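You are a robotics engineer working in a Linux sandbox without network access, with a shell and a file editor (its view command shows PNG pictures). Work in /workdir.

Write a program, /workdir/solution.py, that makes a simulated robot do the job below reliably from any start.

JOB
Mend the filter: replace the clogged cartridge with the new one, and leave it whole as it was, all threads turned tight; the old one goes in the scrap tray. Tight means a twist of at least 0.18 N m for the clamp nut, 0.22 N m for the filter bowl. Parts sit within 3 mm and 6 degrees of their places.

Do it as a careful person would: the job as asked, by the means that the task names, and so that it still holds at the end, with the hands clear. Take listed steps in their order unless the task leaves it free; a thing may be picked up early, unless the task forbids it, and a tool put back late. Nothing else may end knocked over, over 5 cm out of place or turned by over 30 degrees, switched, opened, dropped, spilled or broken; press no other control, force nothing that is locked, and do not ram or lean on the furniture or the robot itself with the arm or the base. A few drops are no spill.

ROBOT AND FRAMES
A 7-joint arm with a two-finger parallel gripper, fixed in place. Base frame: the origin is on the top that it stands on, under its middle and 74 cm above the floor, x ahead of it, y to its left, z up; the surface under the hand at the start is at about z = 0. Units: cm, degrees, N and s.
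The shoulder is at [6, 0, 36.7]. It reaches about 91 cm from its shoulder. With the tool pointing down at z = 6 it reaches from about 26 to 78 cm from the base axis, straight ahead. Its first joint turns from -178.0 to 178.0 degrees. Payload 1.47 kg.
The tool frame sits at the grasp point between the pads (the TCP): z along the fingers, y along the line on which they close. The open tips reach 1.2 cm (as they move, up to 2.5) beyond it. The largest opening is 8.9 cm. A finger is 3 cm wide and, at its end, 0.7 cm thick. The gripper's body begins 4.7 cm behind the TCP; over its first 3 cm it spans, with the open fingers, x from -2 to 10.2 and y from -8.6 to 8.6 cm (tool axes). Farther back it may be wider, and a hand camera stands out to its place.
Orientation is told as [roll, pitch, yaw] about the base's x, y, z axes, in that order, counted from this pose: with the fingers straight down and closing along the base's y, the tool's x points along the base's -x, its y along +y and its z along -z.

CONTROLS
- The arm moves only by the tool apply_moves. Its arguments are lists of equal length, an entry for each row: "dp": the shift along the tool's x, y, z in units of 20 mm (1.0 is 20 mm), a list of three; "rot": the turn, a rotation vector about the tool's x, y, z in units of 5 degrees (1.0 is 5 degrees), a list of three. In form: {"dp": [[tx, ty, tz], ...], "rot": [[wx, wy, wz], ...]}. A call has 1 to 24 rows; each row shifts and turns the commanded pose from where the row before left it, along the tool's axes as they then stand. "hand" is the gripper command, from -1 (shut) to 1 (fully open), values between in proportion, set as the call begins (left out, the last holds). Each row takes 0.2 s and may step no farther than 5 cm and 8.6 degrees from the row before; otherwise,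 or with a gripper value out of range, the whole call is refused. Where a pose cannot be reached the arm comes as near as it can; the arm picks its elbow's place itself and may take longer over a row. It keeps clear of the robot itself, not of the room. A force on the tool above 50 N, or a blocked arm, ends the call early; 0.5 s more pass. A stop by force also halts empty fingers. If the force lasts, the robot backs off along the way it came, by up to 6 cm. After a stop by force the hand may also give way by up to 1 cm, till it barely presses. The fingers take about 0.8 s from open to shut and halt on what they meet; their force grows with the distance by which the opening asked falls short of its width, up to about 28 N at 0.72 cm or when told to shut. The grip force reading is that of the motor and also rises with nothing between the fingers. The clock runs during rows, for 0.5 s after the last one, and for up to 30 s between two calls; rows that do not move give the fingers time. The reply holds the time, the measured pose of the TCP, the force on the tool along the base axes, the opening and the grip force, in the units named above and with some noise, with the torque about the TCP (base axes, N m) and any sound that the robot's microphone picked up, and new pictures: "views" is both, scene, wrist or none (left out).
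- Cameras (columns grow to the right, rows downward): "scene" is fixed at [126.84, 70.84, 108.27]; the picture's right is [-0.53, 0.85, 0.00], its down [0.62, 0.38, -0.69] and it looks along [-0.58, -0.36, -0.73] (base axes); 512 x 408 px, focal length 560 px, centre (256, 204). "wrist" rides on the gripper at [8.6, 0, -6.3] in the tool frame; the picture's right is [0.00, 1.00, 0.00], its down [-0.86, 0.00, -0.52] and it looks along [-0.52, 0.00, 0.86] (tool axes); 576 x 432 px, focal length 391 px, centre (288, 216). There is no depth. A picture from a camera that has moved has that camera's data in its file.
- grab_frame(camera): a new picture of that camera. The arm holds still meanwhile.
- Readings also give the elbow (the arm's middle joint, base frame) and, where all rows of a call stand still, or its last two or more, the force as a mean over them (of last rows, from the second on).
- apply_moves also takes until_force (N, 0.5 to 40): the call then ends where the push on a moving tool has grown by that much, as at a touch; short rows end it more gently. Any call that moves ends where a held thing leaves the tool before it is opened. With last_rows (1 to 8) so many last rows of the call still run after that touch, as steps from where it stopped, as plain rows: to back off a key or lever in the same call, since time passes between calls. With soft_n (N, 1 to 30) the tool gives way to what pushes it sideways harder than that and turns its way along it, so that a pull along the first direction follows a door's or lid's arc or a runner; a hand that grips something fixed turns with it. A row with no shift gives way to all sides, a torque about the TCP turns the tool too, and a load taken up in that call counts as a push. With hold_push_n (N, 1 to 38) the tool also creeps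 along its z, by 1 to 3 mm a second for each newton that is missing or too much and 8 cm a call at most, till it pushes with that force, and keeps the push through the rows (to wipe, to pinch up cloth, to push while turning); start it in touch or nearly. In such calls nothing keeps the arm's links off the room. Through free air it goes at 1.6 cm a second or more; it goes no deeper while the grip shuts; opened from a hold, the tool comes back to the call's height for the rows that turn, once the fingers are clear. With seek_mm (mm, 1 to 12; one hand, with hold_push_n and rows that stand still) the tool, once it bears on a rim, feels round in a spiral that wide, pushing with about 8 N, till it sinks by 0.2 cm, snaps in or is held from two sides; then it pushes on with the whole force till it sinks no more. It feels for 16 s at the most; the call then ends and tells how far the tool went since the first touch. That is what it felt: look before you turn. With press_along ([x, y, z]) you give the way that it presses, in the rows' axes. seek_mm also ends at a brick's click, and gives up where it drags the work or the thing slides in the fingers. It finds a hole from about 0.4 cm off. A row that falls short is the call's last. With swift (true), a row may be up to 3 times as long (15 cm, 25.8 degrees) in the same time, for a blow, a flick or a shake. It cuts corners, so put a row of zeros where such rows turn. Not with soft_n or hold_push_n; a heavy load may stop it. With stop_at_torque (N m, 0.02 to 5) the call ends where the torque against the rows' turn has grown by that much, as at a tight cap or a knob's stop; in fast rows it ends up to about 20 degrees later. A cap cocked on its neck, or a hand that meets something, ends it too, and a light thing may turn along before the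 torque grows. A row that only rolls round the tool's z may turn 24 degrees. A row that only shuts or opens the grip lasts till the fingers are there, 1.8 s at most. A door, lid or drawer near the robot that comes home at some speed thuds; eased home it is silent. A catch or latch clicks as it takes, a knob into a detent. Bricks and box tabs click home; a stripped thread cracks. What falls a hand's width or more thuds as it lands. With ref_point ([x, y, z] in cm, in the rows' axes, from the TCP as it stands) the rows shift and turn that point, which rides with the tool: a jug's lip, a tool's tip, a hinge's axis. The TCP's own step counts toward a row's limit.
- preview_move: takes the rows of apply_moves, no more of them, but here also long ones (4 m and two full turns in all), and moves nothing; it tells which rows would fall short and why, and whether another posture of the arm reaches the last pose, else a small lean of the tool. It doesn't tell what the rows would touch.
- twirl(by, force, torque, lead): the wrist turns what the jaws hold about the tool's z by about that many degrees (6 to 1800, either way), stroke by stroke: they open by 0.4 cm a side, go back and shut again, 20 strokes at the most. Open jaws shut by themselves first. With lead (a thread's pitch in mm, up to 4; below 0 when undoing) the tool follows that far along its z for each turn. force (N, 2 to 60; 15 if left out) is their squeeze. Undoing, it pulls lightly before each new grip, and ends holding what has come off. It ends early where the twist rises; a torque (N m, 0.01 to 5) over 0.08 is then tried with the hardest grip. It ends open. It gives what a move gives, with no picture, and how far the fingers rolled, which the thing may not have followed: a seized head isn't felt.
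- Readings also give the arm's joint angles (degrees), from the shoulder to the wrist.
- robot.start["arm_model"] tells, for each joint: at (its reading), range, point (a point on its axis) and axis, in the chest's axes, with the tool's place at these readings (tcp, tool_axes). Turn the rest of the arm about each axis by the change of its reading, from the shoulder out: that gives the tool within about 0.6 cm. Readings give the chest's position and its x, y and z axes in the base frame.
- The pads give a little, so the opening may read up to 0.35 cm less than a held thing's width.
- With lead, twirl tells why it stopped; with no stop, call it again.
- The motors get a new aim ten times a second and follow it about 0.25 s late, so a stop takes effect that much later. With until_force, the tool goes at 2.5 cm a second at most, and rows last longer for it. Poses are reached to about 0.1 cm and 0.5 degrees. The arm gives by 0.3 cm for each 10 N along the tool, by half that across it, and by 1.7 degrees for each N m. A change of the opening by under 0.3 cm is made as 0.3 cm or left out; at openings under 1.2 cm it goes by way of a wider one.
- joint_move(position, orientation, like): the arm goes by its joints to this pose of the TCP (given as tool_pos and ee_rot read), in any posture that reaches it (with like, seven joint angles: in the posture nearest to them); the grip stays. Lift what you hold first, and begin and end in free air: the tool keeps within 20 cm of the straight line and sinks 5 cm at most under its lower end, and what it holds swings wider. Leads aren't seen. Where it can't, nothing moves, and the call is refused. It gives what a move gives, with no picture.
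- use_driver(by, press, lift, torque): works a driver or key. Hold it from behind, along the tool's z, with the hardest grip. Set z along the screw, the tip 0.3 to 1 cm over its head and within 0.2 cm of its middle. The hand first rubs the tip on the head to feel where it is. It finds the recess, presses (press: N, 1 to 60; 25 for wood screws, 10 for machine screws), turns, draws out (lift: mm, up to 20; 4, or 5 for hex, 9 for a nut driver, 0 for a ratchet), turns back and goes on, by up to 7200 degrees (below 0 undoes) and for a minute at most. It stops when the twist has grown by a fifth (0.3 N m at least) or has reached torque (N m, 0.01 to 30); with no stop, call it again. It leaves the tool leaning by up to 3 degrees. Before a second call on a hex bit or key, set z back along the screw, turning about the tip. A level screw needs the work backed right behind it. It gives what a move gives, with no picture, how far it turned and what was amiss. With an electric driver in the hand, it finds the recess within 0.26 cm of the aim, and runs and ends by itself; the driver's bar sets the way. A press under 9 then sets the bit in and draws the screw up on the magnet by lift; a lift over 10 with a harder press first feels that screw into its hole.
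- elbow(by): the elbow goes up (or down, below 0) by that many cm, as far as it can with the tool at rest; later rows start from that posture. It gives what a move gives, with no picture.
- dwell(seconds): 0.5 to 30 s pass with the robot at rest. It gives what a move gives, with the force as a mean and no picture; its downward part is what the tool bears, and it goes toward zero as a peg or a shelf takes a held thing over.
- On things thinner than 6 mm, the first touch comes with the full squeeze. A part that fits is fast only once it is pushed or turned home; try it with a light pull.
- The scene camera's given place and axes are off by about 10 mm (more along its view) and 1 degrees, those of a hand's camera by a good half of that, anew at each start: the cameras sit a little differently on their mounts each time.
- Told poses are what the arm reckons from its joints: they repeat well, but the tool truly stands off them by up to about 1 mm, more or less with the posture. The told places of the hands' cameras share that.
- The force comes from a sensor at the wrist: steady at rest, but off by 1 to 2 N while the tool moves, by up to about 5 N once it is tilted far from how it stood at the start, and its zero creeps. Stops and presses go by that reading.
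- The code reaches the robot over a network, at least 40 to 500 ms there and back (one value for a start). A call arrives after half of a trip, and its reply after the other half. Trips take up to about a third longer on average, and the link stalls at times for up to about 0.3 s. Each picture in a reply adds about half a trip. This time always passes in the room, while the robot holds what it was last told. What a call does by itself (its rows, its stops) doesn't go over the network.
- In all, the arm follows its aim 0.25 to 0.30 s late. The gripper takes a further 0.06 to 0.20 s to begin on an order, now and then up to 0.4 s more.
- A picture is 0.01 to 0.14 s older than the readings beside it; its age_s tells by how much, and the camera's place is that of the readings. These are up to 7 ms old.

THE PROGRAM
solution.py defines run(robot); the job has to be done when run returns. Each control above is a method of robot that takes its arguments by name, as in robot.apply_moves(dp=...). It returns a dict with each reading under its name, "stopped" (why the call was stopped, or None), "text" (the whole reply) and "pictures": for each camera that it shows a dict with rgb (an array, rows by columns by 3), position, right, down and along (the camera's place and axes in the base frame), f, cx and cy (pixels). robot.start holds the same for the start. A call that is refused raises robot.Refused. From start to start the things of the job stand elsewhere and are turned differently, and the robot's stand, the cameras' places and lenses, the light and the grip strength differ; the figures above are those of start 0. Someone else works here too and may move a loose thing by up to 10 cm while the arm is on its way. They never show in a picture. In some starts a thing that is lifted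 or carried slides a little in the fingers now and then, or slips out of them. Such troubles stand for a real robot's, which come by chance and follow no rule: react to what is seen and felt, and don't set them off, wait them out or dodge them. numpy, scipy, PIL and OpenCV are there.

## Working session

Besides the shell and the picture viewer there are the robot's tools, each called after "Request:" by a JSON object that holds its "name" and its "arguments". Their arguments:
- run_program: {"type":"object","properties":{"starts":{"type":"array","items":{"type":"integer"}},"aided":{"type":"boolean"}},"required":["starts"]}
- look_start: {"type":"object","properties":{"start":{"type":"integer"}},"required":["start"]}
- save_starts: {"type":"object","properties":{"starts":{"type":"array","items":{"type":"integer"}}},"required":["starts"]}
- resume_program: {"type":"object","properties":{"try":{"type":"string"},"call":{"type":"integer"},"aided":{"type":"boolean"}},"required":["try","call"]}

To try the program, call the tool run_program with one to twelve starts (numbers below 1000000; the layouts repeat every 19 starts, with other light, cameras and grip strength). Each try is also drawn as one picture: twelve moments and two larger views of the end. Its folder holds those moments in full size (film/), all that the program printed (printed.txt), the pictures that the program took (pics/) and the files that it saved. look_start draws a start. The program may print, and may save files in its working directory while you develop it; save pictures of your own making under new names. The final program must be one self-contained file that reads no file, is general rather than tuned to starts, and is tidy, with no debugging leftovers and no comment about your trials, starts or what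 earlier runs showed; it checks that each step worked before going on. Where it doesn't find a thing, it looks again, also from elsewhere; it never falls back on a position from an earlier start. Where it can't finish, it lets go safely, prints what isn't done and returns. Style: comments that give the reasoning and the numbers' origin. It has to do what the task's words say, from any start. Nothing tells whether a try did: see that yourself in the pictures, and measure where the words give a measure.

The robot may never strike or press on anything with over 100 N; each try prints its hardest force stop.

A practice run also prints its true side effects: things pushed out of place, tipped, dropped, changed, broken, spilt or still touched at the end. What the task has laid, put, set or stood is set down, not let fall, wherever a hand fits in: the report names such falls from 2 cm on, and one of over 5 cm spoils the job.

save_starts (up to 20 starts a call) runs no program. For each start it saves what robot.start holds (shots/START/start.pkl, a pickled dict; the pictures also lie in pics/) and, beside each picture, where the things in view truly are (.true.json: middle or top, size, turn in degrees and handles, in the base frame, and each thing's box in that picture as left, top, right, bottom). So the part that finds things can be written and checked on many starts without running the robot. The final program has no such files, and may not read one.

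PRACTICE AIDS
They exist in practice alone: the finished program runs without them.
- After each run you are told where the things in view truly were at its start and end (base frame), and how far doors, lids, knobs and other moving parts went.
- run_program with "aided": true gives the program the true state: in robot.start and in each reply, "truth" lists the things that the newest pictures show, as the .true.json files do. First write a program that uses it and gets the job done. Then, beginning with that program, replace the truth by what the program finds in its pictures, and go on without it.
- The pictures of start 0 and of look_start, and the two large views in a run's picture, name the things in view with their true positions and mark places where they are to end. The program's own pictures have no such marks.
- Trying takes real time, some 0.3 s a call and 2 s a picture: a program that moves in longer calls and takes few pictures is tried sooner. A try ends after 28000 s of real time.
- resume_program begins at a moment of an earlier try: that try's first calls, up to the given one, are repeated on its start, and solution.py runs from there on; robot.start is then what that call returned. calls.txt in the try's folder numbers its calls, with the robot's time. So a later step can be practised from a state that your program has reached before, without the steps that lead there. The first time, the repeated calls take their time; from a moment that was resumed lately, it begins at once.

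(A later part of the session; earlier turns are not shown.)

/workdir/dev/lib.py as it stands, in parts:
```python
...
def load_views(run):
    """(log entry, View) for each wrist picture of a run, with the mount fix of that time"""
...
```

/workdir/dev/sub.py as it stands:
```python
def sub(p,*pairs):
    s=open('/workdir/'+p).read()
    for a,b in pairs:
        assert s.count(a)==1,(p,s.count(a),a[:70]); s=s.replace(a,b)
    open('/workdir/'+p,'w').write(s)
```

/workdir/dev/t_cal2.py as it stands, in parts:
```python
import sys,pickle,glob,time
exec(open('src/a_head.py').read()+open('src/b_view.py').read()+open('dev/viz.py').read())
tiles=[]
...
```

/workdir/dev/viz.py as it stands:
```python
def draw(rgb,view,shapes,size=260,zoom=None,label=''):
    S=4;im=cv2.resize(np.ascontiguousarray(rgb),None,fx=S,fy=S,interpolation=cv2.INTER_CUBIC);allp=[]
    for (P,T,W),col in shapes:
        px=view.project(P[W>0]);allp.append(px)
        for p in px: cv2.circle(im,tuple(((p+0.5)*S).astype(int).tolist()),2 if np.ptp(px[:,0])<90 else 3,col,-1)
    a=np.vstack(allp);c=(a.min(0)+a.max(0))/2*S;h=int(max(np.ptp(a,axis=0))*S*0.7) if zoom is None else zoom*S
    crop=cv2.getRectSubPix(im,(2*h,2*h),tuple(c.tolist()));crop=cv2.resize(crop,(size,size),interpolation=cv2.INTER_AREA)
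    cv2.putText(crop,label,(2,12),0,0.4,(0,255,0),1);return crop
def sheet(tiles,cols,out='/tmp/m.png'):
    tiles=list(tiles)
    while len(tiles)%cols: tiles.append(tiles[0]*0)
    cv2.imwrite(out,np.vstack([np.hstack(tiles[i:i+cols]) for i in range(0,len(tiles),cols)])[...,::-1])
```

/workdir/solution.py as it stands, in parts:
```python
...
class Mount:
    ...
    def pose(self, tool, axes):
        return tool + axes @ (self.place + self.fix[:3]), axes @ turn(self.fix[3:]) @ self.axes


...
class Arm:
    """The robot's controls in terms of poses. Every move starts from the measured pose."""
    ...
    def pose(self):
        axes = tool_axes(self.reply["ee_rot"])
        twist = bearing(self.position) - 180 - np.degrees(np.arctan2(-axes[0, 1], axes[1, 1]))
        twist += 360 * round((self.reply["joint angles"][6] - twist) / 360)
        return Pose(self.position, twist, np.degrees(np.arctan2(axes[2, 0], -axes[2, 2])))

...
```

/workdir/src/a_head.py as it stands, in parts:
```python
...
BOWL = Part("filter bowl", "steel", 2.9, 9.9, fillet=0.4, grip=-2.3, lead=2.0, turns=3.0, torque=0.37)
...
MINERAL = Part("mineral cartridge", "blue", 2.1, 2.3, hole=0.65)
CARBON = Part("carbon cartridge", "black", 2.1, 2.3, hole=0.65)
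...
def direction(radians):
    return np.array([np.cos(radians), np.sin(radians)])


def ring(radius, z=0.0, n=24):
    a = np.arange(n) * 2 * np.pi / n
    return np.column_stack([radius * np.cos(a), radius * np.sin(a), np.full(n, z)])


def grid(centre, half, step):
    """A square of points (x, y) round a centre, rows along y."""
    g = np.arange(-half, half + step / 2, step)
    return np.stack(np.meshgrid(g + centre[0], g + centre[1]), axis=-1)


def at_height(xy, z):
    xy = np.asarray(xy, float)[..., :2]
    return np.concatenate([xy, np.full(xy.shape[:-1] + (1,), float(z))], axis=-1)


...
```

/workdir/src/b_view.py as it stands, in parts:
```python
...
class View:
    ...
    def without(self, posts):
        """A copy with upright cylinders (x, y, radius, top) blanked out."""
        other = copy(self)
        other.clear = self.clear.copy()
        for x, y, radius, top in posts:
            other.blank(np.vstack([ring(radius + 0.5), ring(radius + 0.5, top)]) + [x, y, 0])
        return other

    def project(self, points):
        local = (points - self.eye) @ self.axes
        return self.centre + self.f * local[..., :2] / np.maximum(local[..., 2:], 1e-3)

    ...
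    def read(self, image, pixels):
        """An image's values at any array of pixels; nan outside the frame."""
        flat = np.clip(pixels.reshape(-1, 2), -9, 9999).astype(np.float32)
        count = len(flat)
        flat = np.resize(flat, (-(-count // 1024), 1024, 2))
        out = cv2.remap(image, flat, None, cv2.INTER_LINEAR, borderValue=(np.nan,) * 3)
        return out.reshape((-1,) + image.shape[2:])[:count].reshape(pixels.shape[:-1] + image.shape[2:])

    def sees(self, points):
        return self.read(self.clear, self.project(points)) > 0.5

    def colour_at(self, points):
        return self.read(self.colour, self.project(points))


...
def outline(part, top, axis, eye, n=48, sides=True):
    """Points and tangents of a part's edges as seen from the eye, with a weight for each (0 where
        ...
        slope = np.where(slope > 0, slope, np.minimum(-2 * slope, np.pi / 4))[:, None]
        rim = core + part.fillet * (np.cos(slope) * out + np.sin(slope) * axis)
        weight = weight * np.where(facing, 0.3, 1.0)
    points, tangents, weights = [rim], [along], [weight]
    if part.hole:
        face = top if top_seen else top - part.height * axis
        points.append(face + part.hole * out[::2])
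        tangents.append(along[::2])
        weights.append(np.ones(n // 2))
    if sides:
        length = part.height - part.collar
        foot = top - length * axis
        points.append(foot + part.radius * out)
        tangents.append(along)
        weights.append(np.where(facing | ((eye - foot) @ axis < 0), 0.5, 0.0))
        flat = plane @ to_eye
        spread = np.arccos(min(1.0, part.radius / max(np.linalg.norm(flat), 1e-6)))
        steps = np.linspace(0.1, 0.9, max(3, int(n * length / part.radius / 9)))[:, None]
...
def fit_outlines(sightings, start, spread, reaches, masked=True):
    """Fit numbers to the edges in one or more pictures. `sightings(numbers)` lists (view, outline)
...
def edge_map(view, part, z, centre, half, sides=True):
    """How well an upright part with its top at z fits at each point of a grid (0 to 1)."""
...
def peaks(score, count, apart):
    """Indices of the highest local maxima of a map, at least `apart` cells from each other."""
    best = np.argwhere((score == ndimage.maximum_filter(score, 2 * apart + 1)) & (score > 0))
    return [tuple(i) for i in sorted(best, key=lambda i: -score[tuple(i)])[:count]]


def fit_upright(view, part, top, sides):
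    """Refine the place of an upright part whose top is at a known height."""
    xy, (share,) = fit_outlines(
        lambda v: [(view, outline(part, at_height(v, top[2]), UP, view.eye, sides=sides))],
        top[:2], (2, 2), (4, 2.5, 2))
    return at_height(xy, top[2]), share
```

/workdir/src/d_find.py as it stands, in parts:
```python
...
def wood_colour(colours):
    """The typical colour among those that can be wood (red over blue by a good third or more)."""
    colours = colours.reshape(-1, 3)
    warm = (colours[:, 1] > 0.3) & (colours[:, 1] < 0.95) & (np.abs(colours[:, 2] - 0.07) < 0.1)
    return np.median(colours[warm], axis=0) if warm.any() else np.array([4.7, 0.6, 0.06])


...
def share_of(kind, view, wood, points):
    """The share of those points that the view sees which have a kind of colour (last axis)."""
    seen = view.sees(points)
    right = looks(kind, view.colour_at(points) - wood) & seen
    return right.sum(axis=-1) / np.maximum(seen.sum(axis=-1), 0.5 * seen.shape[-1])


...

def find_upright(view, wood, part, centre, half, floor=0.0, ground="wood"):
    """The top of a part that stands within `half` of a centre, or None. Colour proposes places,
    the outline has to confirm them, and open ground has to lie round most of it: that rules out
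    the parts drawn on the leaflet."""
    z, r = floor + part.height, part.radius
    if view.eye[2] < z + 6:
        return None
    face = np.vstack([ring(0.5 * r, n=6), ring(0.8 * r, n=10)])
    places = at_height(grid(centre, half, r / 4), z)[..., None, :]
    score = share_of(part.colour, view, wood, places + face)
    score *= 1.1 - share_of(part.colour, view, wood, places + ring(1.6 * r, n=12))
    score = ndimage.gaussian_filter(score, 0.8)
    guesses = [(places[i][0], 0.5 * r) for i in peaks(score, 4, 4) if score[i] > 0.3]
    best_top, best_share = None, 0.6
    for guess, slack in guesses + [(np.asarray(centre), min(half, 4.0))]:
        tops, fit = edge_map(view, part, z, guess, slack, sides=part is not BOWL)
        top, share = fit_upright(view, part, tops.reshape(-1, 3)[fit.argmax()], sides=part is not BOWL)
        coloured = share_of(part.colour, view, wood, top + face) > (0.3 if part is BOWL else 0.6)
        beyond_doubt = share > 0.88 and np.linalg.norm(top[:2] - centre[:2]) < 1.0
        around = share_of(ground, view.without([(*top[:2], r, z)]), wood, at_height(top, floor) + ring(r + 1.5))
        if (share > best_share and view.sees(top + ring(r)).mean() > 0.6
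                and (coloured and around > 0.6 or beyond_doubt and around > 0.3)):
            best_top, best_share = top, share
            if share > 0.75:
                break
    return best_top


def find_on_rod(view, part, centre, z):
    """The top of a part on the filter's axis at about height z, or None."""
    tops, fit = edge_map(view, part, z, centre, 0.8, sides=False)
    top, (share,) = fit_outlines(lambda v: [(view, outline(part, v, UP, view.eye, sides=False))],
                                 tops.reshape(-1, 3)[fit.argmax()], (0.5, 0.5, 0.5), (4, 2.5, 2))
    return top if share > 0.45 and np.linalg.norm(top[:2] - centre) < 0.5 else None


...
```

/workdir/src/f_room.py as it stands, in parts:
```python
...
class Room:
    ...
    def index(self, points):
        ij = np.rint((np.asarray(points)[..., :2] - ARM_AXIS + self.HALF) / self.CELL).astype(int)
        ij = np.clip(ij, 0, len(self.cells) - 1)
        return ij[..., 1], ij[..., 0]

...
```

```bash
cd /workdir && python - <<'E'
import pickle, numpy as np, glob
for f in sorted(glob.glob('runs/02[2-6]_*/log.pkl'), key=lambda f:int(f.split('start')[1].split('/')[0])%19):
    L=[d for d in pickle.load(open(f,'rb')) if 'joint angles' in d][4:]
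    J=np.array([d['joint angles'] for d in L]); P=np.array([d['tool_pos'] for d in L])
    out=np.hypot(P[:,0]-6,P[:,1])
    s=int(f.split('start')[1].split('/')[0])
    if J[:,5].min()<25 or np.abs(J[:,2]).max()>45:
        i=J[:,5].argmin()
        print(f[5:-8],s%19,'minJ6 %.0f at out %.1f z %.1f'%(J[i,5],out[i],P[i,2]),'maxJ3 %.0f maxJ4 %.0f maxJ5 %.0f maxJ7 %.0f minout %.1f'%(np.abs(J[:,2]).max(),J[:,3].max(),np.abs(J[:,4]).max(),np.abs(J[:,6]).max(),out.min()), 'endJ3 %.0f'%J[-1,2])
E
python - <<'E'
import pickle
s=pickle.load(open('/workdir/shots/15/start.pkl','rb'))
import pprint; pprint.pprint(s['arm_model'])
E
```

```text
026_start76 0 minJ6 -9 at out 45.4 z 3.0 maxJ3 72 maxJ4 159 maxJ5 60 maxJ7 168 minout 32.0 endJ3 9
023_start38 0 minJ6 -7 at out 47.7 z 3.0 maxJ3 47 maxJ4 159 maxJ5 38 maxJ7 168 minout 32.2 endJ3 9
022_start0 0 minJ6 -10 at out 45.1 z 3.0 maxJ3 48 maxJ4 159 maxJ5 46 maxJ7 168 minout 32.1 endJ3 10
024_start57 0 minJ6 -11 at out 44.3 z 3.0 maxJ3 44 maxJ4 160 maxJ5 44 maxJ7 167 minout 32.0 endJ3 8
026_start77 1 minJ6 4 at out 32.4 z 4.1 maxJ3 56 maxJ4 159 maxJ5 52 maxJ7 150 minout 32.2 endJ3 -31
023_start39 1 minJ6 4 at out 32.4 z 4.1 maxJ3 55 maxJ4 159 maxJ5 50 maxJ7 150 minout 32.3 endJ3 -30
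022_start1 1 minJ6 4 at out 32.4 z 4.2 maxJ3 56 maxJ4 159 maxJ5 50 maxJ7 150 minout 32.4 endJ3 -30
024_start58 1 minJ6 5 at out 32.4 z 4.1 maxJ3 57 maxJ4 159 maxJ5 50 maxJ7 150 minout 32.4 endJ3 -30
023_start40 2 minJ6 -10 at out 24.6 z 2.8 maxJ3 66 maxJ4 173 maxJ5 56 maxJ7 160 minout 24.3 endJ3 -36
026_start78 2 minJ6 -10 at out 24.7 z 2.7 maxJ3 68 maxJ4 174 maxJ5 59 maxJ7 159 minout 24.0 endJ3 -37
024_start59 2 minJ6 -10 at out 24.5 z 2.7 maxJ3 66 maxJ4 173 maxJ5 56 maxJ7 160 minout 24.5 endJ3 -36
022_start21 2 minJ6 -10 at out 24.5 z 2.8 maxJ3 66 maxJ4 173 maxJ5 56 maxJ7 160 minout 24.2 endJ3 -35
022_start3 3 minJ6 -3 at out 24.7 z 4.2 maxJ3 44 maxJ4 174 maxJ5 68 maxJ7 168 minout 24.6 endJ3 9
023_start41 3 minJ6 0 at out 24.7 z 4.1 maxJ3 58 maxJ4 173 maxJ5 75 maxJ7 133 minout 24.1 endJ3 26
024_start41 3 minJ6 -3 at out 24.7 z 4.1 maxJ3 59 maxJ4 173 maxJ5 70 maxJ7 167 minout 24.3 endJ3 8
025_start60 3 minJ6 -2 at out 24.6 z 4.0 maxJ3 54 maxJ4 173 maxJ5 68 maxJ7 167 minout 24.6 endJ3 10
026_start79 3 minJ6 -5 at out 25.0 z 4.1 maxJ3 43 maxJ4 173 maxJ5 40 maxJ7 168 minout 24.7 endJ3 8
022_start4 4 minJ6 8 at out 35.1 z 4.1 maxJ3 44 maxJ4 154 maxJ5 34 maxJ7 168 minout 35.0 endJ3 8
025_start61 4 minJ6 9 at out 35.2 z 4.1 maxJ3 44 maxJ4 153 maxJ5 38 maxJ7 168 minout 35.0 endJ3 8
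026_start80 4 minJ6 9 at out 35.1 z 4.1 maxJ3 46 maxJ4 154 maxJ5 38 maxJ7 168 minout 35.0 endJ3 7
023_start42 4 minJ6 9 at out 35.1 z 4.1 maxJ3 42 maxJ4 154 maxJ5 38 maxJ7 168 minout 35.0 endJ3 7
025_start62 5 minJ6 6 at out 33.7 z 4.0 maxJ3 46 maxJ4 156 maxJ5 46 maxJ7 168 minout 33.6 endJ3 -0
022_start24 5 minJ6 6 at out 33.7 z 4.1 maxJ3 38 maxJ4 156 maxJ5 40 maxJ7 168 minout 33.5 endJ3 -2
026_start81 5 minJ6 6 at out 33.9 z 4.1 maxJ3 40 maxJ4 156 maxJ5 37 maxJ7 168 minout 33.9 endJ3 0
023_start43 5 minJ6 6 at out 33.7 z 4.1 maxJ3 39 maxJ4 156 maxJ5 33 maxJ7 169 minout 33.7 endJ3 -1
025_start63 6 minJ6 -2 at out 27.7 z 4.1 maxJ3 56 maxJ4 168 maxJ5 50 maxJ7 166 minout 27.6 endJ3 -18
023_start44 6 minJ6 4 at out 27.6 z 4.1 maxJ3 70 maxJ4 168 maxJ5 64 maxJ7 166 minout 27.6 endJ3 -17
023_start45 7 minJ6 -61 at out 37.4 z 3.2 maxJ3 56 maxJ4 176 maxJ5 47 maxJ7 150 minout 23.2 endJ3 -33
022_start7 7 minJ6 -56 at out 39.3 z 3.2 maxJ3 61 maxJ4 175 maxJ5 50 maxJ7 149 minout 23.6 endJ3 -33
025_start64 7 minJ6 -58 at out 39.0 z 3.1 maxJ3 152 maxJ4 175 maxJ5 95 maxJ7 163 minout 23.7 endJ3 -97
022_start8 8 minJ6 0 at out 29.3 z 4.2 maxJ3 42 maxJ4 165 maxJ5 33 maxJ7 168 minout 29.2 endJ3 5
025_start65 8 minJ6 1 at out 29.4 z 4.1 maxJ3 41 maxJ4 164 maxJ5 34 maxJ7 168 minout 29.4 endJ3 6
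023_start46 8 minJ6 2 at out 29.4 z 4.1 maxJ3 43 maxJ4 164 maxJ5 33 maxJ7 133 minout 29.2 endJ3 -11
024_start46 8 minJ6 2 at out 29.4 z 4.1 maxJ3 40 maxJ4 164 maxJ5 33 maxJ7 168 minout 29.4 endJ3 6
023_start47 9 minJ6 -1 at out 28.2 z 4.1 maxJ3 41 maxJ4 167 maxJ5 33 maxJ7 168 minout 28.1 endJ3 8
025_start66 9 minJ6 -1 at out 28.2 z 4.2 maxJ3 39 maxJ4 167 maxJ5 38 maxJ7 168 minout 28.1 endJ3 11
022_start9 9 minJ6 3 at out 28.1 z 4.1 maxJ3 65 maxJ4 167 maxJ5 56 maxJ7 168 minout 27.7 endJ3 10
023_start48 10 minJ6 1 at out 30.4 z 4.1 maxJ3 46 maxJ4 163 maxJ5 44 maxJ7 168 minout 30.4 endJ3 10
025_start67 10 minJ6 2 at out 30.4 z 4.1 maxJ3 58 maxJ4 163 maxJ5 50 maxJ7 168 minout 30.4 endJ3 4
023_start49 11 minJ6 6 at out 36.9 z 2.8 maxJ3 45 maxJ4 152 maxJ5 39 maxJ7 162 minout 35.7 endJ3 -12
025_start68 11 minJ6 8 at out 35.1 z 2.6 maxJ3 62 maxJ4 153 maxJ5 50 maxJ7 164 minout 34.9 endJ3 -15
022_start11 11 minJ6 3 at out 33.8 z 2.8 maxJ3 46 maxJ4 155 maxJ5 40 maxJ7 164 minout 33.7 endJ3 -13
024_start50 12 minJ6 19 at out 41.9 z 7.5 maxJ3 48 maxJ4 140 maxJ5 37 maxJ7 175 minout 41.8 endJ3 25
025_start69 12 minJ6 19 at out 41.6 z 7.6 maxJ3 48 maxJ4 141 maxJ5 38 maxJ7 175 minout 41.4 endJ3 23
024_start51 13 minJ6 6 at out 64.2 z 3.1 maxJ3 39 maxJ4 139 maxJ5 34 maxJ7 168 minout 42.1 endJ3 9
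022_start13 13 minJ6 8 at out 64.2 z 3.1 maxJ3 40 maxJ4 140 maxJ5 34 maxJ7 168 minout 41.6 endJ3 10
026_start70 13 minJ6 4 at out 32.9 z 2.8 maxJ3 61 maxJ4 156 maxJ5 58 maxJ7 168 minout 32.8 endJ3 10
024_start52 14 minJ6 2 at out 32.8 z 2.7 maxJ3 107 maxJ4 157 maxJ5 61 maxJ7 145 minout 32.6 endJ3 38
025_start52 14 minJ6 5 at out 32.7 z 2.7 maxJ3 112 maxJ4 156 maxJ5 69 maxJ7 145 minout 32.5 endJ3 34
026_start71 14 minJ6 2 at out 32.7 z 2.7 maxJ3 71 maxJ4 157 maxJ5 32 maxJ7 143 minout 32.6 endJ3 34
022_start15 15 minJ6 18 at out 21.8 z 9.4 maxJ3 138 maxJ4 175 maxJ5 98 maxJ7 166 minout 21.4 endJ3 -97
025_start53 15 minJ6 -10 at out 22.0 z 4.0 maxJ3 58 maxJ4 179 maxJ5 54 maxJ7 151 minout 21.9 endJ3 -35
024_start53 15 minJ6 11 at out 37.8 z 3.1 maxJ3 148 maxJ4 175 maxJ5 99 maxJ7 164 minout 22.0 endJ3 -97
026_start72 15 minJ6 10 at out 37.6 z 2.7 maxJ3 147 maxJ4 175 maxJ5 100 maxJ7 166 minout 21.9 endJ3 -97
024_start54 16 minJ6 -4 at out 27.7 z 2.8 maxJ3 60 maxJ4 166 maxJ5 59 maxJ7 169 minout 27.7 endJ3 1
026_start73 16 minJ6 -4 at out 27.9 z 2.8 maxJ3 52 maxJ4 166 maxJ5 47 maxJ7 168 minout 27.7 endJ3 -1
026_start74 17 minJ6 -1 at out 31.6 z 2.5 maxJ3 38 maxJ4 160 maxJ5 35 maxJ7 166 minout 31.5 endJ3 -1
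024_start55 17 minJ6 2 at out 31.4 z 2.5 maxJ3 81 maxJ4 159 maxJ5 64 maxJ7 143 minout 31.3 endJ3 -2
024_start56 18 minJ6 -2 at out 36.0 z 3.5 maxJ3 69 maxJ4 162 maxJ5 62 maxJ7 170 minout 30.2 endJ3 0
026_start75 18 minJ6 -1 at out 38.2 z 2.9 maxJ3 56 maxJ4 162 maxJ5 54 maxJ7 169 minout 30.1 endJ3 1
{'at': [-38.43, -27.42, 5.78, 129.48, 2.72, 77.83, 146.17],
 'axis': [[0.0, 0.0, 1.0],
          [0.6216, 0.7834, 0.0],
          [-0.3608, 0.2863, 0.8876],
          [0.5484, 0.835, -0.0464],
          [0.8117, -0.5448, -0.2108],
          [0.5573, 0.8303, 0.0],
          [0.0, 0.0, -1.0]],
 'point': [[6.0, 0.0, 0.0],
           [6.0, 0.0, 0.0],
           [-4.57, 8.39, 26.01],
           [-0.61, 5.92, 28.42],
           [28.75, -13.34, 28.77],
           [28.75, -13.34, 28.77],
           [35.06, -17.58, 19.07]],
 'range': [[-175.0, 175.0],
           [-116.0, 118.0],
           [-175.0, 175.0],
           [-3.0, 181.0],
           [-175.0, 175.0],
           [-95.0, 178.0],
           [-175.0, 175.0]],
 'slides': [False, False, False, False, False, False, False],
 'tcp': [35.06, -17.58, 4.09],
 'tool_axes': [[-1.0, 0.0007, 0.0], [0.0007, 1.0, 0.0], [0.0, 0.0, -1.0]]}
```

```bash
cd /workdir && python - <<'E'
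import pickle, numpy as np, glob, sys
sys.path.insert(0,'.')
import solution as S
for f in sorted(glob.glob('runs/02[2-7]_*/log.pkl'), key=lambda f:int(f.split('start')[1].split('/')[0])%19):
    L=[d for d in pickle.load(open(f,'rb')) if 'joint angles' in d][4:]
    J=np.array([d['joint angles'] for d in L]); P=np.array([d['tool_pos'] for d in L])
    a=S.Arm.__new__(S.Arm); tw=[]
    for d in L: a.reply=d; tw.append(a.pose.twist)
    off=J[:,6]-tw
    out=np.hypot(P[:,0]-6,P[:,1])
    s=int(f.split('start')[1].split('/')[0])
    c=P[3,:2]; atf=np.linalg.norm(P[:,:2]-c,axis=1)<2
    if np.abs(off).max()>40:
        i=np.abs(off).argmax()
        print(f[5:-8],s%19,'maxoff %.0f at out %.1f z %.1f n %d'%(off[i],out[i],P[i,2],L[i]['n']),J[i].round(),'at filter %.0f'%np.abs(off[atf]).max(),'maxJ5 at filter %.0f'%np.abs(J[atf,4]).max(), 'min elbow z %.0f'%min(d['elbow'][2] for d in L))
E
```

```text
026_start76 0 maxoff 43 at out 38.2 z 2.8 n 342 [ -6.  33.  28. 140. -58.  18.  73.] at filter 35 maxJ5 at filter 60 min elbow z 41
026_start78 2 maxoff -42 at out 41.4 z 11.4 n 373 [ 26.  40. -68. 136.  59.  45.  93.] at filter 42 maxJ5 at filter 59 min elbow z 42
027_start2 2 maxoff 46 at out 30.3 z 2.8 n 315 [-50.  24.   6. 154. -60.   3.  46.] at filter 21 maxJ5 at filter 30 min elbow z 42
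022_start3 3 maxoff 52 at out 24.7 z 4.2 n 229 [ 42.  17. -10. 164. -68.  -3.  97.] at filter 18 maxJ5 at filter 28 min elbow z 44
023_start41 3 maxoff 57 at out 24.7 z 4.1 n 224 [ 31.  18.   0. 162. -75.   0. 103.] at filter 18 maxJ5 at filter 28 min elbow z 43
024_start41 3 maxoff 54 at out 24.7 z 4.1 n 224 [ 41.  18.  -9. 163. -70.  -3.  98.] at filter 18 maxJ5 at filter 29 min elbow z 43
025_start60 3 maxoff 52 at out 24.6 z 4.0 n 219 [ 36.  17.  -4. 164. -68.  -2.  97.] at filter 18 maxJ5 at filter 28 min elbow z 43
027_start5 5 maxoff 41 at out 35.7 z 2.7 n 402 [ 34.  29.  20. 145. -54.  12. -34.] at filter 20 maxJ5 at filter 28 min elbow z 42
027_start6 6 maxoff 42 at out 40.6 z 2.8 n 370 [-21.  36.  31. 136. -57.  21.  42.] at filter 25 maxJ5 at filter 36 min elbow z 45
023_start44 6 maxoff 48 at out 27.6 z 4.1 n 221 [  6.  19.  10. 159. -64.   4.  93.] at filter 35 maxJ5 at filter 51 min elbow z 43
025_start64 7 maxoff 66 at out 23.7 z 4.0 n 256 [  17.  -34. -124.  162.  -95.   28.   66.] at filter 43 maxJ5 at filter 74 min elbow z 35
022_start9 9 maxoff 42 at out 28.1 z 4.1 n 216 [ 18.  19.   8. 160. -56.   3.  43.] at filter 33 maxJ5 at filter 52 min elbow z 45
027_start10 10 maxoff 40 at out 41.1 z 2.8 n 361 [-23.  37.  31. 134. -55.  22. -65.] at filter 23 maxJ5 at filter 33 min elbow z 43
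026_start70 13 maxoff 45 at out 32.9 z 2.8 n 284 [ 19.  26.  16. 150. -58.   9.  90.] at filter 31 maxJ5 at filter 52 min elbow z 38
024_start52 14 maxoff 46 at out 32.8 z 2.8 n 216 [ 20.  27.  19. 150. -61.   9.  16.] at filter 37 maxJ5 at filter 52 min elbow z 40
027_start14 14 maxoff 47 at out 34.3 z 2.8 n 345 [ 58.  29.  24. 147. -62.  13. 152.] at filter 37 maxJ5 at filter 52 min elbow z 42
025_start52 14 maxoff 52 at out 32.7 z 2.8 n 311 [ 12.  29.  27. 148. -69.  14.  52.] at filter 44 maxJ5 at filter 62 min elbow z 41
022_start15 15 maxoff 66 at out 21.8 z 4.4 n 251 [  28.  -38. -118.  166.  -98.   33.   51.] at filter 44 maxJ5 at filter 76 min elbow z 41
024_start53 15 maxoff 67 at out 22.0 z 4.1 n 227 [  31.  -36. -120.  165.  -99.   31.   67.] at filter 43 maxJ5 at filter 74 min elbow z 42
027_start15 15 maxoff 149 at out 54.1 z 27.7 n 280 [ -58.   70.  -85.   56. -109.  -95.  176.] at filter 28 maxJ5 at filter 41 min elbow z 39
026_start72 15 maxoff 67 at out 22.0 z 4.0 n 232 [  28.  -38. -120.  165. -100.   33.   52.] at filter 44 maxJ5 at filter 76 min elbow z 43
024_start54 16 maxoff 47 at out 27.8 z 2.8 n 261 [  4.  22.  -4. 158. -59.  -1. -14.] at filter 28 maxJ5 at filter 40 min elbow z 49
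024_start55 17 maxoff 50 at out 31.5 z 2.6 n 306 [  5.  26.  15. 151. -64.   7.  94.] at filter 39 maxJ5 at filter 56 min elbow z 50
024_start56 18 maxoff 46 at out 35.6 z 2.7 n 276 [ -5.  31.  25. 144. -61.  14. -14.] at filter 34 maxJ5 at filter 51 min elbow z 42
026_start75 18 maxoff 41 at out 30.2 z 4.1 n 236 [ 55.  21.  16. 156. -54.   7.  41.] at filter 23 maxJ5 at filter 33 min elbow z 42
```

```bash
cd /workdir && cat dev/lib.py dev/sub.py; for s in 4 10 1 9 11; do echo == $s; grep -n "DROP" runs/027_start$s/trace.txt | tail -2; tail -3 runs/027_start$s/printed.txt; done
```

```text
import sys,pickle,glob,time,json,os
for _f in sorted(glob.glob('/workdir/src/*.py')): exec(compile(open(_f).read(),_f,'exec'))
exec(open('/workdir/dev/viz.py').read())
np.set_printoptions(precision=2,suppress=True,linewidth=200)
def load_views(run):
    """(log entry, View) for each wrist picture of a run, with the mount fix of that time"""
    L=pickle.load(open(run+'/log.pkl','rb')); files=sorted(glob.glob(run+'/pics/*wrist.png')); out=[]
    from PIL import Image
    W=[d for d in L if 'wrist' in d['pictures']]
    for d,f in zip(W,files):
        d['pictures']['wrist']['rgb']=np.array(Image.open(f).convert('RGB'))
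    m=Mount(W[0]); m.fix=np.array(W[-1]['fix'])
    return [(d,View(d,'wrist',m)) for d in W[:len(files)]]
def sub(p,*pairs):
    s=open('/workdir/'+p).read()
    for a,b in pairs:
        assert s.count(a)==1,(p,s.count(a),a[:70]); s=s.replace(a,b)
    open('/workdir/'+p,'w').write(s)
== 4
600:    DROP carbon  at [-24.76 10.87 8.62] -> ('[-29.52 11.34 1.20]', 0)
640:    DROP carbon  at [-2.01 1.55 18.55] -> ('[-19.82 5.84 1.20]', 180)
Trying again: the carbon cartridge slipped out of the fingers
Stopped: the carbon cartridge was not found
Not done, or not confirmed: carbon cartridge, clamp nut, filter bowl, mineral cartridge
== 10
764:    DROP carbon  at [-1.06 -11.68 23.67] -> ('[4.11 -13.93 1.20]', 0)
869:    DROP mineral at [-7.30 3.98 18.58] -> ('[-5.29 6.67 1.20]', 0)
Trying again: the mineral cartridge slipped out of the fingers
Stopped: the mineral cartridge could not be picked up
Not done, or not confirmed: clamp nut, filter bowl, mineral cartridge
== 1
614:    DROP carbon  at [-5.76 -6.59 24.75] -> ('[-9.43 -7.00 1.20]', 180)
656:    DROP carbon  at [-1.73 -1.75 18.60] -> ('[-20.13 -33.60 2.10]', 90)
Trying again: the carbon cartridge slipped out of the fingers
Stopped: the carbon cartridge was not found
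Not done, or not confirmed: carbon cartridge, clamp nut, filter bowl, mineral cartridge
== 9
465:    DROP carbon  at [-0.04 0.01 14.84] -> ('[-0.01 -0.01 7.90]', 0)
686:      DROP carbon  at [7.78 -2.91 24.55] -> ('[12.49 -4.91 2.10]', 90)
Trying again: the carbon cartridge slipped out of the fingers
Stopped: the carbon cartridge was not found
Not done, or not confirmed: carbon cartridge, clamp nut, filter bowl, mineral cartridge
== 11
280:  DROP mineral at [-11.33 13.55 23.00] -> ('[-8.66 11.52 2.10]', 90)
Trying again: the mineral cartridge slipped out of the fingers
Stopped: the mineral cartridge is not where it seems to be
Not done, or not confirmed: clamp nut, clogged cartridge, filter bowl, mineral cartridge, new cartridge
```

```bash
cd /workdir && cat dev/viz.py; cat > dev/t_drop.py <<'E'
exec(open('/workdir/dev/lib.py').read())
def after_drop(run):
    L=open(run+'/trace.txt').read().split('\n'); i=max(k for k,l in enumerate(L) if 'DROP' in l)
    n=[int(l.split('#')[1].split()[0]) for l in L[:i] if l.strip().startswith('#')][-1]
    return [(d,v) for d,v in load_views(run) if d['n']>=n], L[i].split()[1]
if __name__=='__main__':
    ims=[]
    for s in (4,10,1,9,11):
        V,name=after_drop('runs/027_start%d'%s); k=0
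        for d,v in V:
            t=[t for t in d['truth'] if t['name'].startswith(name)]
            if t and v.sees(np.array([t[0]['centre']]))[0] and k<4:
                p=v.project(np.array(t[0]['centre'])); im=d['pictures']['wrist']['rgb']
                crop=cv2.getRectSubPix(im,(200,200),(float(p[0]),float(p[1]))); ims.append(crop); k+=1
                print(s,d['n'],d['tool_pos'],t[0]['centre'],t[0].get('tilt'),t[0].get('turn'))
        ims+= [np.zeros((200,200,3),np.uint8)]*(4-k)
    cv2.imwrite('tmp_drop.png',np.vstack([np.hstack(ims[4*i:4*i+4]) for i in range(5)])[...,::-1])
E
python dev/t_drop.py
```

```text
def draw(rgb,view,shapes,size=260,zoom=None,label=''):
    S=4;im=cv2.resize(np.ascontiguousarray(rgb),None,fx=S,fy=S,interpolation=cv2.INTER_CUBIC);allp=[]
    for (P,T,W),col in shapes:
        px=view.project(P[W>0]);allp.append(px)
        for p in px: cv2.circle(im,tuple(((p+0.5)*S).astype(int).tolist()),2 if np.ptp(px[:,0])<90 else 3,col,-1)
    a=np.vstack(allp);c=(a.min(0)+a.max(0))/2*S;h=int(max(np.ptp(a,axis=0))*S*0.7) if zoom is None else zoom*S
    crop=cv2.getRectSubPix(im,(2*h,2*h),tuple(c.tolist()));crop=cv2.resize(crop,(size,size),interpolation=cv2.INTER_AREA)
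    cv2.putText(crop,label,(2,12),0,0.4,(0,255,0),1);return crop
def sheet(tiles,cols,out='/tmp/m.png'):
    tiles=list(tiles)
    while len(tiles)%cols: tiles.append(tiles[0]*0)
    cv2.imwrite(out,np.vstack([np.hstack(tiles[i:i+cols]) for i in range(0,len(tiles),cols)])[...,::-1])
4 355 [48.0, 31.01, 18.54] [30.2, 35.3, 1.2] 180 None
4 359 [50.0, 29.46, 18.02] [30.2, 35.3, 1.2] 180 None
4 362 [48.01, 31.0, 17.29] [30.2, 35.3, 1.2] 180 None
4 364 [50.04, 29.46, 37.04] [30.2, 35.3, 1.2] 180 None
10 444 [42.67, 28.42, 18.55] [44.7, 31.1, 1.2] 0 None
10 449 [42.69, 28.43, 17.29] [44.7, 31.1, 1.2] 0 None
10 452 [44.69, 31.06, 7.3] [44.7, 31.1, 1.2] 0 None
10 454 [44.78, 31.17, 17.3] [44.7, 31.1, 1.2] 0 None
1 375 [29.42, -45.02, 36.96] [9.3, -78.6, 2.1] 90 None
1 387 [8.19, -50.68, 37.01] [9.3, -78.6, 2.1] 90 None
1 390 [9.28, -78.39, 17.27] [9.3, -78.6, 2.1] 90 None
1 397 [29.48, -44.99, 36.99] [9.3, -78.6, 2.1] 90 None
9 368 [57.79, 26.48, 24.54] [62.5, 24.5, 2.1] 90 None
9 373 [57.77, 26.45, 17.34] [62.5, 24.5, 2.1] 90 None
9 377 [49.99, 29.37, 36.97] [62.5, 24.5, 2.1] 90 None
9 380 [49.97, 29.42, 36.94] [62.5, 24.5, 2.1] 90 None
11 169 [43.62, 4.13, 23.01] [46.3, 2.1, 2.1] 90 None
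11 174 [43.52, 4.13, 17.25] [46.3, 2.1, 2.1] 90 None
11 176 [55.0, -9.55, 36.94] [46.3, 2.1, 2.1] 90 None
11 178 [46.08, 2.51, 17.35] [46.3, 2.1, 2.1] 90 None
```

View /workdir/tmp_drop.png

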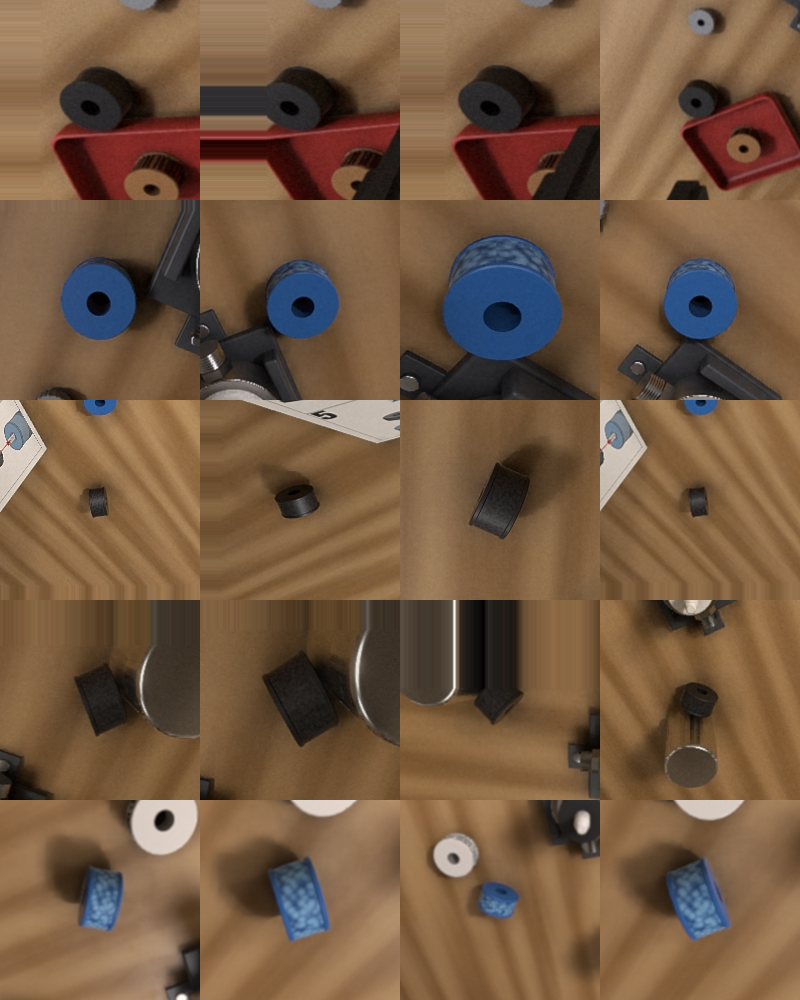

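```bash
cd /workdir && cp -r src src_v026 && python - <<'E'
exec(open('dev/sub.py').read())
sub('src/b_view.py',
("""        weights.append(np.ones(n // 2))
""","""        weights.append(np.full(n // 2, float(top_seen or (eye - face) @ axis < 0)))
"""))
s=open('src/d_find.py').read()
a=s.index('def find_upright'); b=s.index('def find_on_rod')
s=s[:a]+'''def face_of(part):
    """Points on a part's top face, from its middle."""
    return np.vstack([ring(0.5 * part.radius, n=6), ring(0.8 * part.radius, n=10)])


def colour_spots(view, wood, part, z, centre, half):
    """Up to four places at height z where a patch of the part's colour and size shows."""
    places = at_height(grid(centre, half, part.radius / 4), z)[..., None, :]
    score = share_of(part.colour, view, wood, places + face_of(part))
    score *= 1.1 - share_of(part.colour, view, wood, places + ring(1.6 * part.radius, n=12))
    score = ndimage.gaussian_filter(score, 0.8)
    return [places[i][0] for i in peaks(score, 4, 4) if score[i] > 0.3]


def open_ground(view, wood, part, top, neighbours):
    """How much of the ground round a part is table or tray, leaving out its known neighbours.
    A low share rules out the parts drawn on the leaflet."""
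    view = view.without([*neighbours, (*top[:2], part.radius, top[2])])
    around = at_height(top, 0.0) + ring(part.radius + 1.5)
    return share_of("wood", view, wood, around) + share_of("red", view, wood, around)


def find_upright(view, wood, part, centre, half, neighbours=(), floor=0.0):
    """The top of a part that stands within `half` of a centre, or None. Colour proposes places,
    and the outline and open ground have to confirm them."""
    z, r = floor + part.height, part.radius
    if view.eye[2] < z + 6:
        return None
    guesses = [(spot, 0.5 * r) for spot in colour_spots(view, wood, part, z, centre, half)]
    best_top, best_share = None, 0.6
    for guess, slack in guesses + [(np.asarray(centre), min(half, 4.0))]:
        tops, fit = edge_map(view, part, z, guess, slack, sides=part is not BOWL)
        top, share = fit_upright(view, part, tops.reshape(-1, 3)[fit.argmax()], sides=part is not BOWL)
        coloured = share_of(part.colour, view, wood, top + face_of(part)) > (0.3 if part is BOWL else 0.6)
        beyond_doubt = share > 0.88 and np.linalg.norm(top[:2] - centre[:2]) < 1.0
        around = open_ground(view, wood, part, top, neighbours)
        if (share > best_share and view.sees(top + ring(r)).mean() > 0.6
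                and (coloured and around > 0.6 or beyond_doubt and around > 0.3)):
            best_top, best_share = top, share
            if share > 0.75:
                break
    return best_top


def find_wheel(view, wood, part, centre, half, neighbours=()):
    """The middle and the axis of a fallen part that stands on its rim like a wheel, or None."""
    def placed(v):
        return at_height(v, part.radius), at_height(direction(v[2]), 0.0)

    def sighting(v):
        middle, axis = placed(v)
        return [(view, outline(part, middle + axis * part.height / 2, axis, view.eye))]

    best, best_share = None, 0.6
    for spot in colour_spots(view, wood, part, part.radius, centre, half):
        if open_ground(view, wood, part, spot, neighbours) > 0.6:
            for heading in np.radians(np.arange(0, 180, 20)):
                numbers, (share,) = fit_outlines(sighting, (*spot[:2], heading), (1, 1, 0.3), (12, 7, 4, 2.5))
                if share > best_share:
                    best, best_share = placed(numbers), share
    return best


'''+s[b:]
open('src/d_find.py','w').write(s)
E
cat > dev/t_drop2.py <<'E'
exec(open('/workdir/dev/t_drop.py').read().split("if __name__")[0])
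PARTS={'carbon':CARBON,'mineral':MINERAL}
for s in (4,10,1,9,11):
    run='runs/027_start%d'%s
    allv=load_views(run); V,name=after_drop(run); part=PARTS[name]
    c=np.array(allv[3][0]['tool_pos'][:2])
    wood=wood_colour(np.array([v.colour_at(at_height(grid(c,14,1),0)) for d,v in allv[2:7]]))
    nb=[(*c,6.5,3.5)]
    for d,v in V[:22]:
        t=[t for t in d['truth'] if t['name'].startswith(name)]
        if not t or not v.sees(np.array([t[0]['centre']]))[0]: continue
        tc=np.array(t[0]['centre'])
        vv=v.without([(*c,2.9,13.3),(*c,4.0,3.5)])
        t0=time.time(); u=find_upright(vv,wood,part,v.tool,40,nb); t1=time.time(); w=find_wheel(vv,wood,part,v.tool,40,nb); t2=time.time()
        print(s,d['n'],'z%.0f'%v.tool[2],'tilt',t[0].get('tilt'),'up',None if u is None else (u-tc)[:2],'wheel',None if w is None else ((w[0]-tc)[:2],round(np.degrees(np.arctan2(w[1][1],w[1][0]))%180)),'%.1f %.1f'%(t1-t0,t2-t1))
    print(t)
E
python dev/t_drop2.py
```

```text
4 355 z19 tilt 180 up [0.02 0.07] wheel None 0.3 2.0
4 359 z18 tilt 180 up [0.04 0.11] wheel None 0.3 3.4
4 362 z17 tilt 180 up [0.06 0.09] wheel None 0.3 3.5
4 364 z37 tilt 180 up [0.15 0.09] wheel (array([0.63, 0.02]), 0) 0.4 1.2
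4 366 z37 tilt 180 up [ 0.19 -0.02] wheel (array([54.01, 22.1 ]), 136) 0.5 3.2
4 368 z17 tilt 180 up [0.09 0.06] wheel None 0.3 1.5
4 370 z37 tilt 180 up [0.16 0.12] wheel (array([0.6 , 0.15]), 152) 0.3 0.9
4 372 z37 tilt 180 up [ 0.13 -0.01] wheel (array([53.96, 22.13]), 136) 0.5 2.3
4 377 z37 tilt 180 up [0.06 0.12] wheel (array([ 19.25, -26.51]), 18) 0.2 4.5
4 382 z37 tilt 180 up [-0.08  0.01] wheel (array([15.07, -4.49]), 132) 0.4 5.3
4 385 z37 tilt 180 up [0.08 0.08] wheel (array([  3.07, -18.77]), 86) 0.9 1.9
[{'name': 'carbon cartridge', 'centre': [30.2, 35.3, 1.2], 'size': [4.2, 4.2, 2.3], 'yaw': -34.0, 'tilt': 180, 'foot_top_z': [0.0, 2.3]}]
10 444 z19 tilt 0 up [0.09 0.01] wheel None 0.7 1.6
10 449 z17 tilt 0 up [0.   0.03] wheel None 0.3 1.1
10 452 z7 tilt 0 up [0.04 0.08] wheel None 0.4 1.4
10 454 z17 tilt 0 up [0.02 0.02] wheel None 0.3 1.6
10 456 z37 tilt 0 up [0.04 0.13] wheel None 0.7 1.2
10 458 z17 tilt 0 up [-0.01  0.04] wheel None 0.6 1.8
10 461 z7 tilt 0 up [0.04 0.06] wheel None 0.5 1.8
10 463 z17 tilt 0 up [0.   0.02] wheel None 0.2 1.4
10 465 z37 tilt 0 up [0.04 0.11] wheel None 0.6 1.2
10 467 z17 tilt 0 up [0.01 0.05] wheel None 0.5 1.3
10 470 z7 tilt 0 up [0.04 0.06] wheel None 0.3 0.9
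10 472 z17 tilt 0 up [-0.01  0.05] wheel None 0.7 1.0
10 475 z7 tilt 0 up [0.04 0.08] wheel None 0.5 1.6
10 477 z17 tilt 0 up [-0.01  0.02] wheel None 0.7 1.4
10 480 z7 tilt 0 up [0.05 0.06] wheel None 0.5 1.3
10 482 z17 tilt 0 up [-0.01  0.03] wheel None 0.4 2.3
10 485 z7 tilt 0 up [0.05 0.05] wheel None 0.3 2.3
10 487 z17 tilt 0 up [0.02 0.03] wheel None 0.3 1.1
10 490 z7 tilt 0 up [0.03 0.07] wheel None 0.4 1.6
10 492 z17 tilt 0 up [0.   0.03] wheel None 0.3 1.3
10 495 z7 tilt 0 up [0.04 0.05] wheel None 0.7 1.5
10 497 z17 tilt 0 up [-0.    0.03] wheel None 0.4 1.3
[{'name': 'mineral cartridge', 'centre': [44.7, 31.1, 1.2], 'size': [4.2, 4.2, 2.3], 'yaw': 179.0, 'tilt': 0, 'foot_top_z': [0.0, 2.3]}]
1 375 z37 tilt 90 up None wheel None 0.7 1.6
1 387 z37 tilt 90 up [ 0.05 -0.42] wheel (array([18.9 , 29.35]), 58) 1.4 1.8
1 390 z17 tilt 90 up None wheel (array([0.01, 0.05]), 158) 1.3 3.0
1 397 z37 tilt 90 up None wheel None 0.9 0.9
1 409 z37 tilt 90 up None wheel (array([18.96, 29.12]), 81) 1.3 2.6
1 412 z37 tilt 90 up None wheel None 0.7 0.4
[{'name': 'carbon cartridge', 'centre': [9.3, -78.6, 2.1], 'size': [4.2, 4.2, 2.3], 'yaw': 68.0, 'tilt': 90, 'foot_top_z': [-0.4, 4.6]}]
9 368 z25 tilt 90 up None wheel (array([-0.05, -0.14]), 134) 1.5 1.5
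9 373 z17 tilt 90 up None wheel (array([-7.61,  4.86]), 86) 1.1 2.3
9 377 z37 tilt 90 up None wheel (array([ 7.36, -1.1 ]), 60) 0.5 3.9
9 380 z37 tilt 90 up [ 0.11 -0.03] wheel (array([-0.12, -0.17]), 134) 1.2 1.4
9 390 z37 tilt 90 up None wheel (array([0.07, 0.05]), 132) 1.1 1.3
9 392 z37 tilt 90 up None wheel (array([-15.43,   1.97]), 14) 1.2 2.3
[{'name': 'carbon cartridge', 'centre': [62.5, 24.5, 2.1], 'size': [4.2, 4.2, 2.3], 'yaw': 44.0, 'tilt': 90, 'foot_top_z': [-0.4, 4.6]}]
11 169 z23 tilt 90 up None wheel (array([0.03, 0.03]), 151) 1.3 1.6
11 174 z17 tilt 90 up None wheel (array([-0.03,  0.05]), 147) 1.0 1.8
11 176 z37 tilt 90 up [-0.22  0.39] wheel (array([0.03, 0.21]), 147) 1.1 1.0
11 178 z17 tilt 90 up None wheel (array([0.01, 0.03]), 147) 0.9 1.2
11 180 z37 tilt 90 up None wheel (array([0.04, 0.16]), 147) 0.4 1.1
11 182 z37 tilt 90 up None wheel (array([0.05, 0.24]), 144) 0.8 1.1
11 187 z37 tilt 90 up None wheel (array([-0.03,  0.05]), 147) 0.5 0.8
11 192 z37 tilt 90 up None wheel (array([0.08, 0.08]), 153) 0.3 0.7
11 195 z37 tilt 90 up [0.1  0.92] wheel (array([0.11, 0.15]), 145) 0.4 2.3
11 197 z17 tilt 90 up None wheel (array([-0.  ,  0.04]), 148) 0.8 1.3
11 199 z37 tilt 90 up None wheel (array([-0.02,  0.22]), 147) 1.1 0.9
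11 201 z37 tilt 90 up None wheel (array([0.06, 0.17]), 143) 1.4 1.3
11 206 z37 tilt 90 up None wheel (array([0.02, 0.02]), 151) 0.6 1.3
11 211 z37 tilt 90 up None wheel (array([0.08, 0.03]), 153) 0.5 1.5
11 214 z37 tilt 90 up [0.1  0.89] wheel (array([0.13, 0.15]), 145) 0.4 1.3
11 216 z17 tilt 90 up None wheel None 1.1 1.0
11 218 z37 tilt 90 up None wheel (array([-0. ,  0.2]), 147) 1.2 1.5
11 220 z37 tilt 90 up None wheel (array([0.08, 0.11]), 146) 0.8 1.8
[{'name': 'mineral cartridge', 'centre': [46.3, 2.1, 2.1], 'size': [4.2, 4.2, 2.3], 'yaw': 56.0, 'tilt': 90, 'foot_top_z': [-0.1, 4.3]}]
```

```bash
cd /workdir && python - <<'E'
exec(open('dev/sub.py').read())
sub('src/d_find.py',
("""    best, best_share = None, 0.6
    for spot in colour_spots(view, wood, part, part.radius, centre, half):
        if open_ground(view, wood, part, spot, neighbours) > 0.6:
            for heading in np.radians(np.arange(0, 180, 20)):
                numbers, (share,) = fit_outlines(sighting, (*spot[:2], heading), (1, 1, 0.3), (12, 7, 4, 2.5))
                if share > best_share:
                    best, best_share = placed(numbers), share
    return best
""","""    best, best_share = None, 0.55
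    for spot in colour_spots(view, wood, part, part.radius, centre, half):
        if open_ground(view, wood, part, spot, neighbours) < 0.6:
            continue
        for heading in np.radians(np.arange(0, 180, 20)):
            numbers, (share,) = fit_outlines(sighting, (*spot[:2], heading), (1, 1, 0.3), (15, 8, 4, 2.5))
            middle, rims = placed(numbers)[0], sighting(numbers)[0][1][0]
            if share > best_share and share_of(part.colour, view, wood, middle + 0.7 * (rims - middle)) > 0.7:
                best, best_share = placed(numbers), share
    global LAST; LAST=best_share
    return best
"""))
s=open('dev/t_drop2.py').read()
s=s.replace("w=find_wheel(vv,","w=find_wheel(vv.without(nb),").replace("'%.1f %.1f'%(t1-t0,t2-t1)","'%.2f'%LAST").replace("for s in (4,10,1,9,11)","for s in (4,1,9,11)")
open('dev/t_drop2.py','w').write(s)
E
python dev/t_drop2.py
```

```text
4 355 z19 tilt 180 up [0.02 0.07] wheel (array([ 0.55, -0.07]), 53) 0.60
4 359 z18 tilt 180 up [0.04 0.11] wheel None 0.55
4 362 z17 tilt 180 up [0.06 0.09] wheel (array([ 0.46, -0.12]), 45) 0.64
4 364 z37 tilt 180 up [0.15 0.09] wheel (array([0.57, 0.07]), 172) 0.63
4 366 z37 tilt 180 up [ 0.19 -0.02] wheel (array([53.73, 21.83]), 135) 0.70
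4 368 z17 tilt 180 up [0.09 0.06] wheel (array([ 0.21, -0.03]), 145) 0.55
4 370 z37 tilt 180 up [0.16 0.12] wheel (array([ 0.53, -0.02]), 43) 0.61
4 372 z37 tilt 180 up [ 0.13 -0.01] wheel (array([54.01, 22.18]), 136) 0.71
4 377 z37 tilt 180 up [0.06 0.12] wheel (array([ 19.24, -26.49]), 18) 0.75
4 382 z37 tilt 180 up [-0.08  0.01] wheel (array([36.84, 14.97]), 89) 0.64
4 385 z37 tilt 180 up [0.08 0.08] wheel (array([  3.07, -18.78]), 86) 0.61
[{'name': 'carbon cartridge', 'centre': [30.2, 35.3, 1.2], 'size': [4.2, 4.2, 2.3], 'yaw': -34.0, 'tilt': 180, 'foot_top_z': [0.0, 2.3]}]
1 375 z37 tilt 90 up None wheel None 0.55
1 387 z37 tilt 90 up [ 0.05 -0.42] wheel None 0.55
1 390 z17 tilt 90 up None wheel (array([0.01, 0.04]), 158) 0.79
1 397 z37 tilt 90 up None wheel None 0.55
1 409 z37 tilt 90 up None wheel (array([ 0.7 , -0.14]), 177) 0.55
1 412 z37 tilt 90 up None wheel None 0.55
[{'name': 'carbon cartridge', 'centre': [9.3, -78.6, 2.1], 'size': [4.2, 4.2, 2.3], 'yaw': 68.0, 'tilt': 90, 'foot_top_z': [-0.4, 4.6]}]
9 368 z25 tilt 90 up None wheel (array([-0.06, -0.15]), 134) 0.91
9 373 z17 tilt 90 up None wheel (array([-0.09, -0.15]), 134) 0.80
9 377 z37 tilt 90 up None wheel (array([ 0.05, -0.17]), 132) 0.84
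9 380 z37 tilt 90 up [ 0.11 -0.03] wheel (array([-0.13, -0.17]), 134) 0.97
9 390 z37 tilt 90 up None wheel (array([ 0.47, -0.21]), 80) 0.76
9 392 z37 tilt 90 up None wheel None 0.55
[{'name': 'carbon cartridge', 'centre': [62.5, 24.5, 2.1], 'size': [4.2, 4.2, 2.3], 'yaw': 44.0, 'tilt': 90, 'foot_top_z': [-0.4, 4.6]}]
11 169 z23 tilt 90 up None wheel (array([0.06, 0.03]), 152) 0.68
11 174 z17 tilt 90 up None wheel (array([-0.03,  0.05]), 147) 0.99
11 176 z37 tilt 90 up [-0.22  0.39] wheel (array([0.03, 0.21]), 147) 0.96
11 178 z17 tilt 90 up None wheel (array([0.01, 0.03]), 147) 0.67
11 180 z37 tilt 90 up None wheel (array([0.05, 0.16]), 147) 0.97
11 182 z37 tilt 90 up None wheel (array([0.08, 0.23]), 142) 0.87
11 187 z37 tilt 90 up None wheel (array([-0.02,  0.06]), 147) 0.75
11 192 z37 tilt 90 up None wheel (array([0.08, 0.07]), 153) 0.69
11 195 z37 tilt 90 up [0.1  0.92] wheel (array([0.12, 0.15]), 146) 0.98
11 197 z17 tilt 90 up None wheel (array([0.01, 0.03]), 147) 0.71
11 199 z37 tilt 90 up None wheel (array([-0.02,  0.21]), 147) 0.95
11 201 z37 tilt 90 up None wheel (array([0.07, 0.16]), 143) 0.86
11 206 z37 tilt 90 up None wheel (array([0.01, 0.02]), 151) 0.68
11 211 z37 tilt 90 up None wheel (array([0.09, 0.04]), 153) 0.73
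11 214 z37 tilt 90 up [0.1  0.89] wheel (array([0.14, 0.15]), 145) 0.97
11 216 z17 tilt 90 up None wheel (array([-0.14,  0.15]), 141) 0.57
11 218 z37 tilt 90 up None wheel (array([0.01, 0.19]), 147) 0.96
11 220 z37 tilt 90 up None wheel (array([0.08, 0.11]), 146) 0.91
[{'name': 'mineral cartridge', 'centre': [46.3, 2.1, 2.1], 'size': [4.2, 4.2, 2.3], 'yaw': 56.0, 'tilt': 90, 'foot_top_z': [-0.1, 4.3]}]
```

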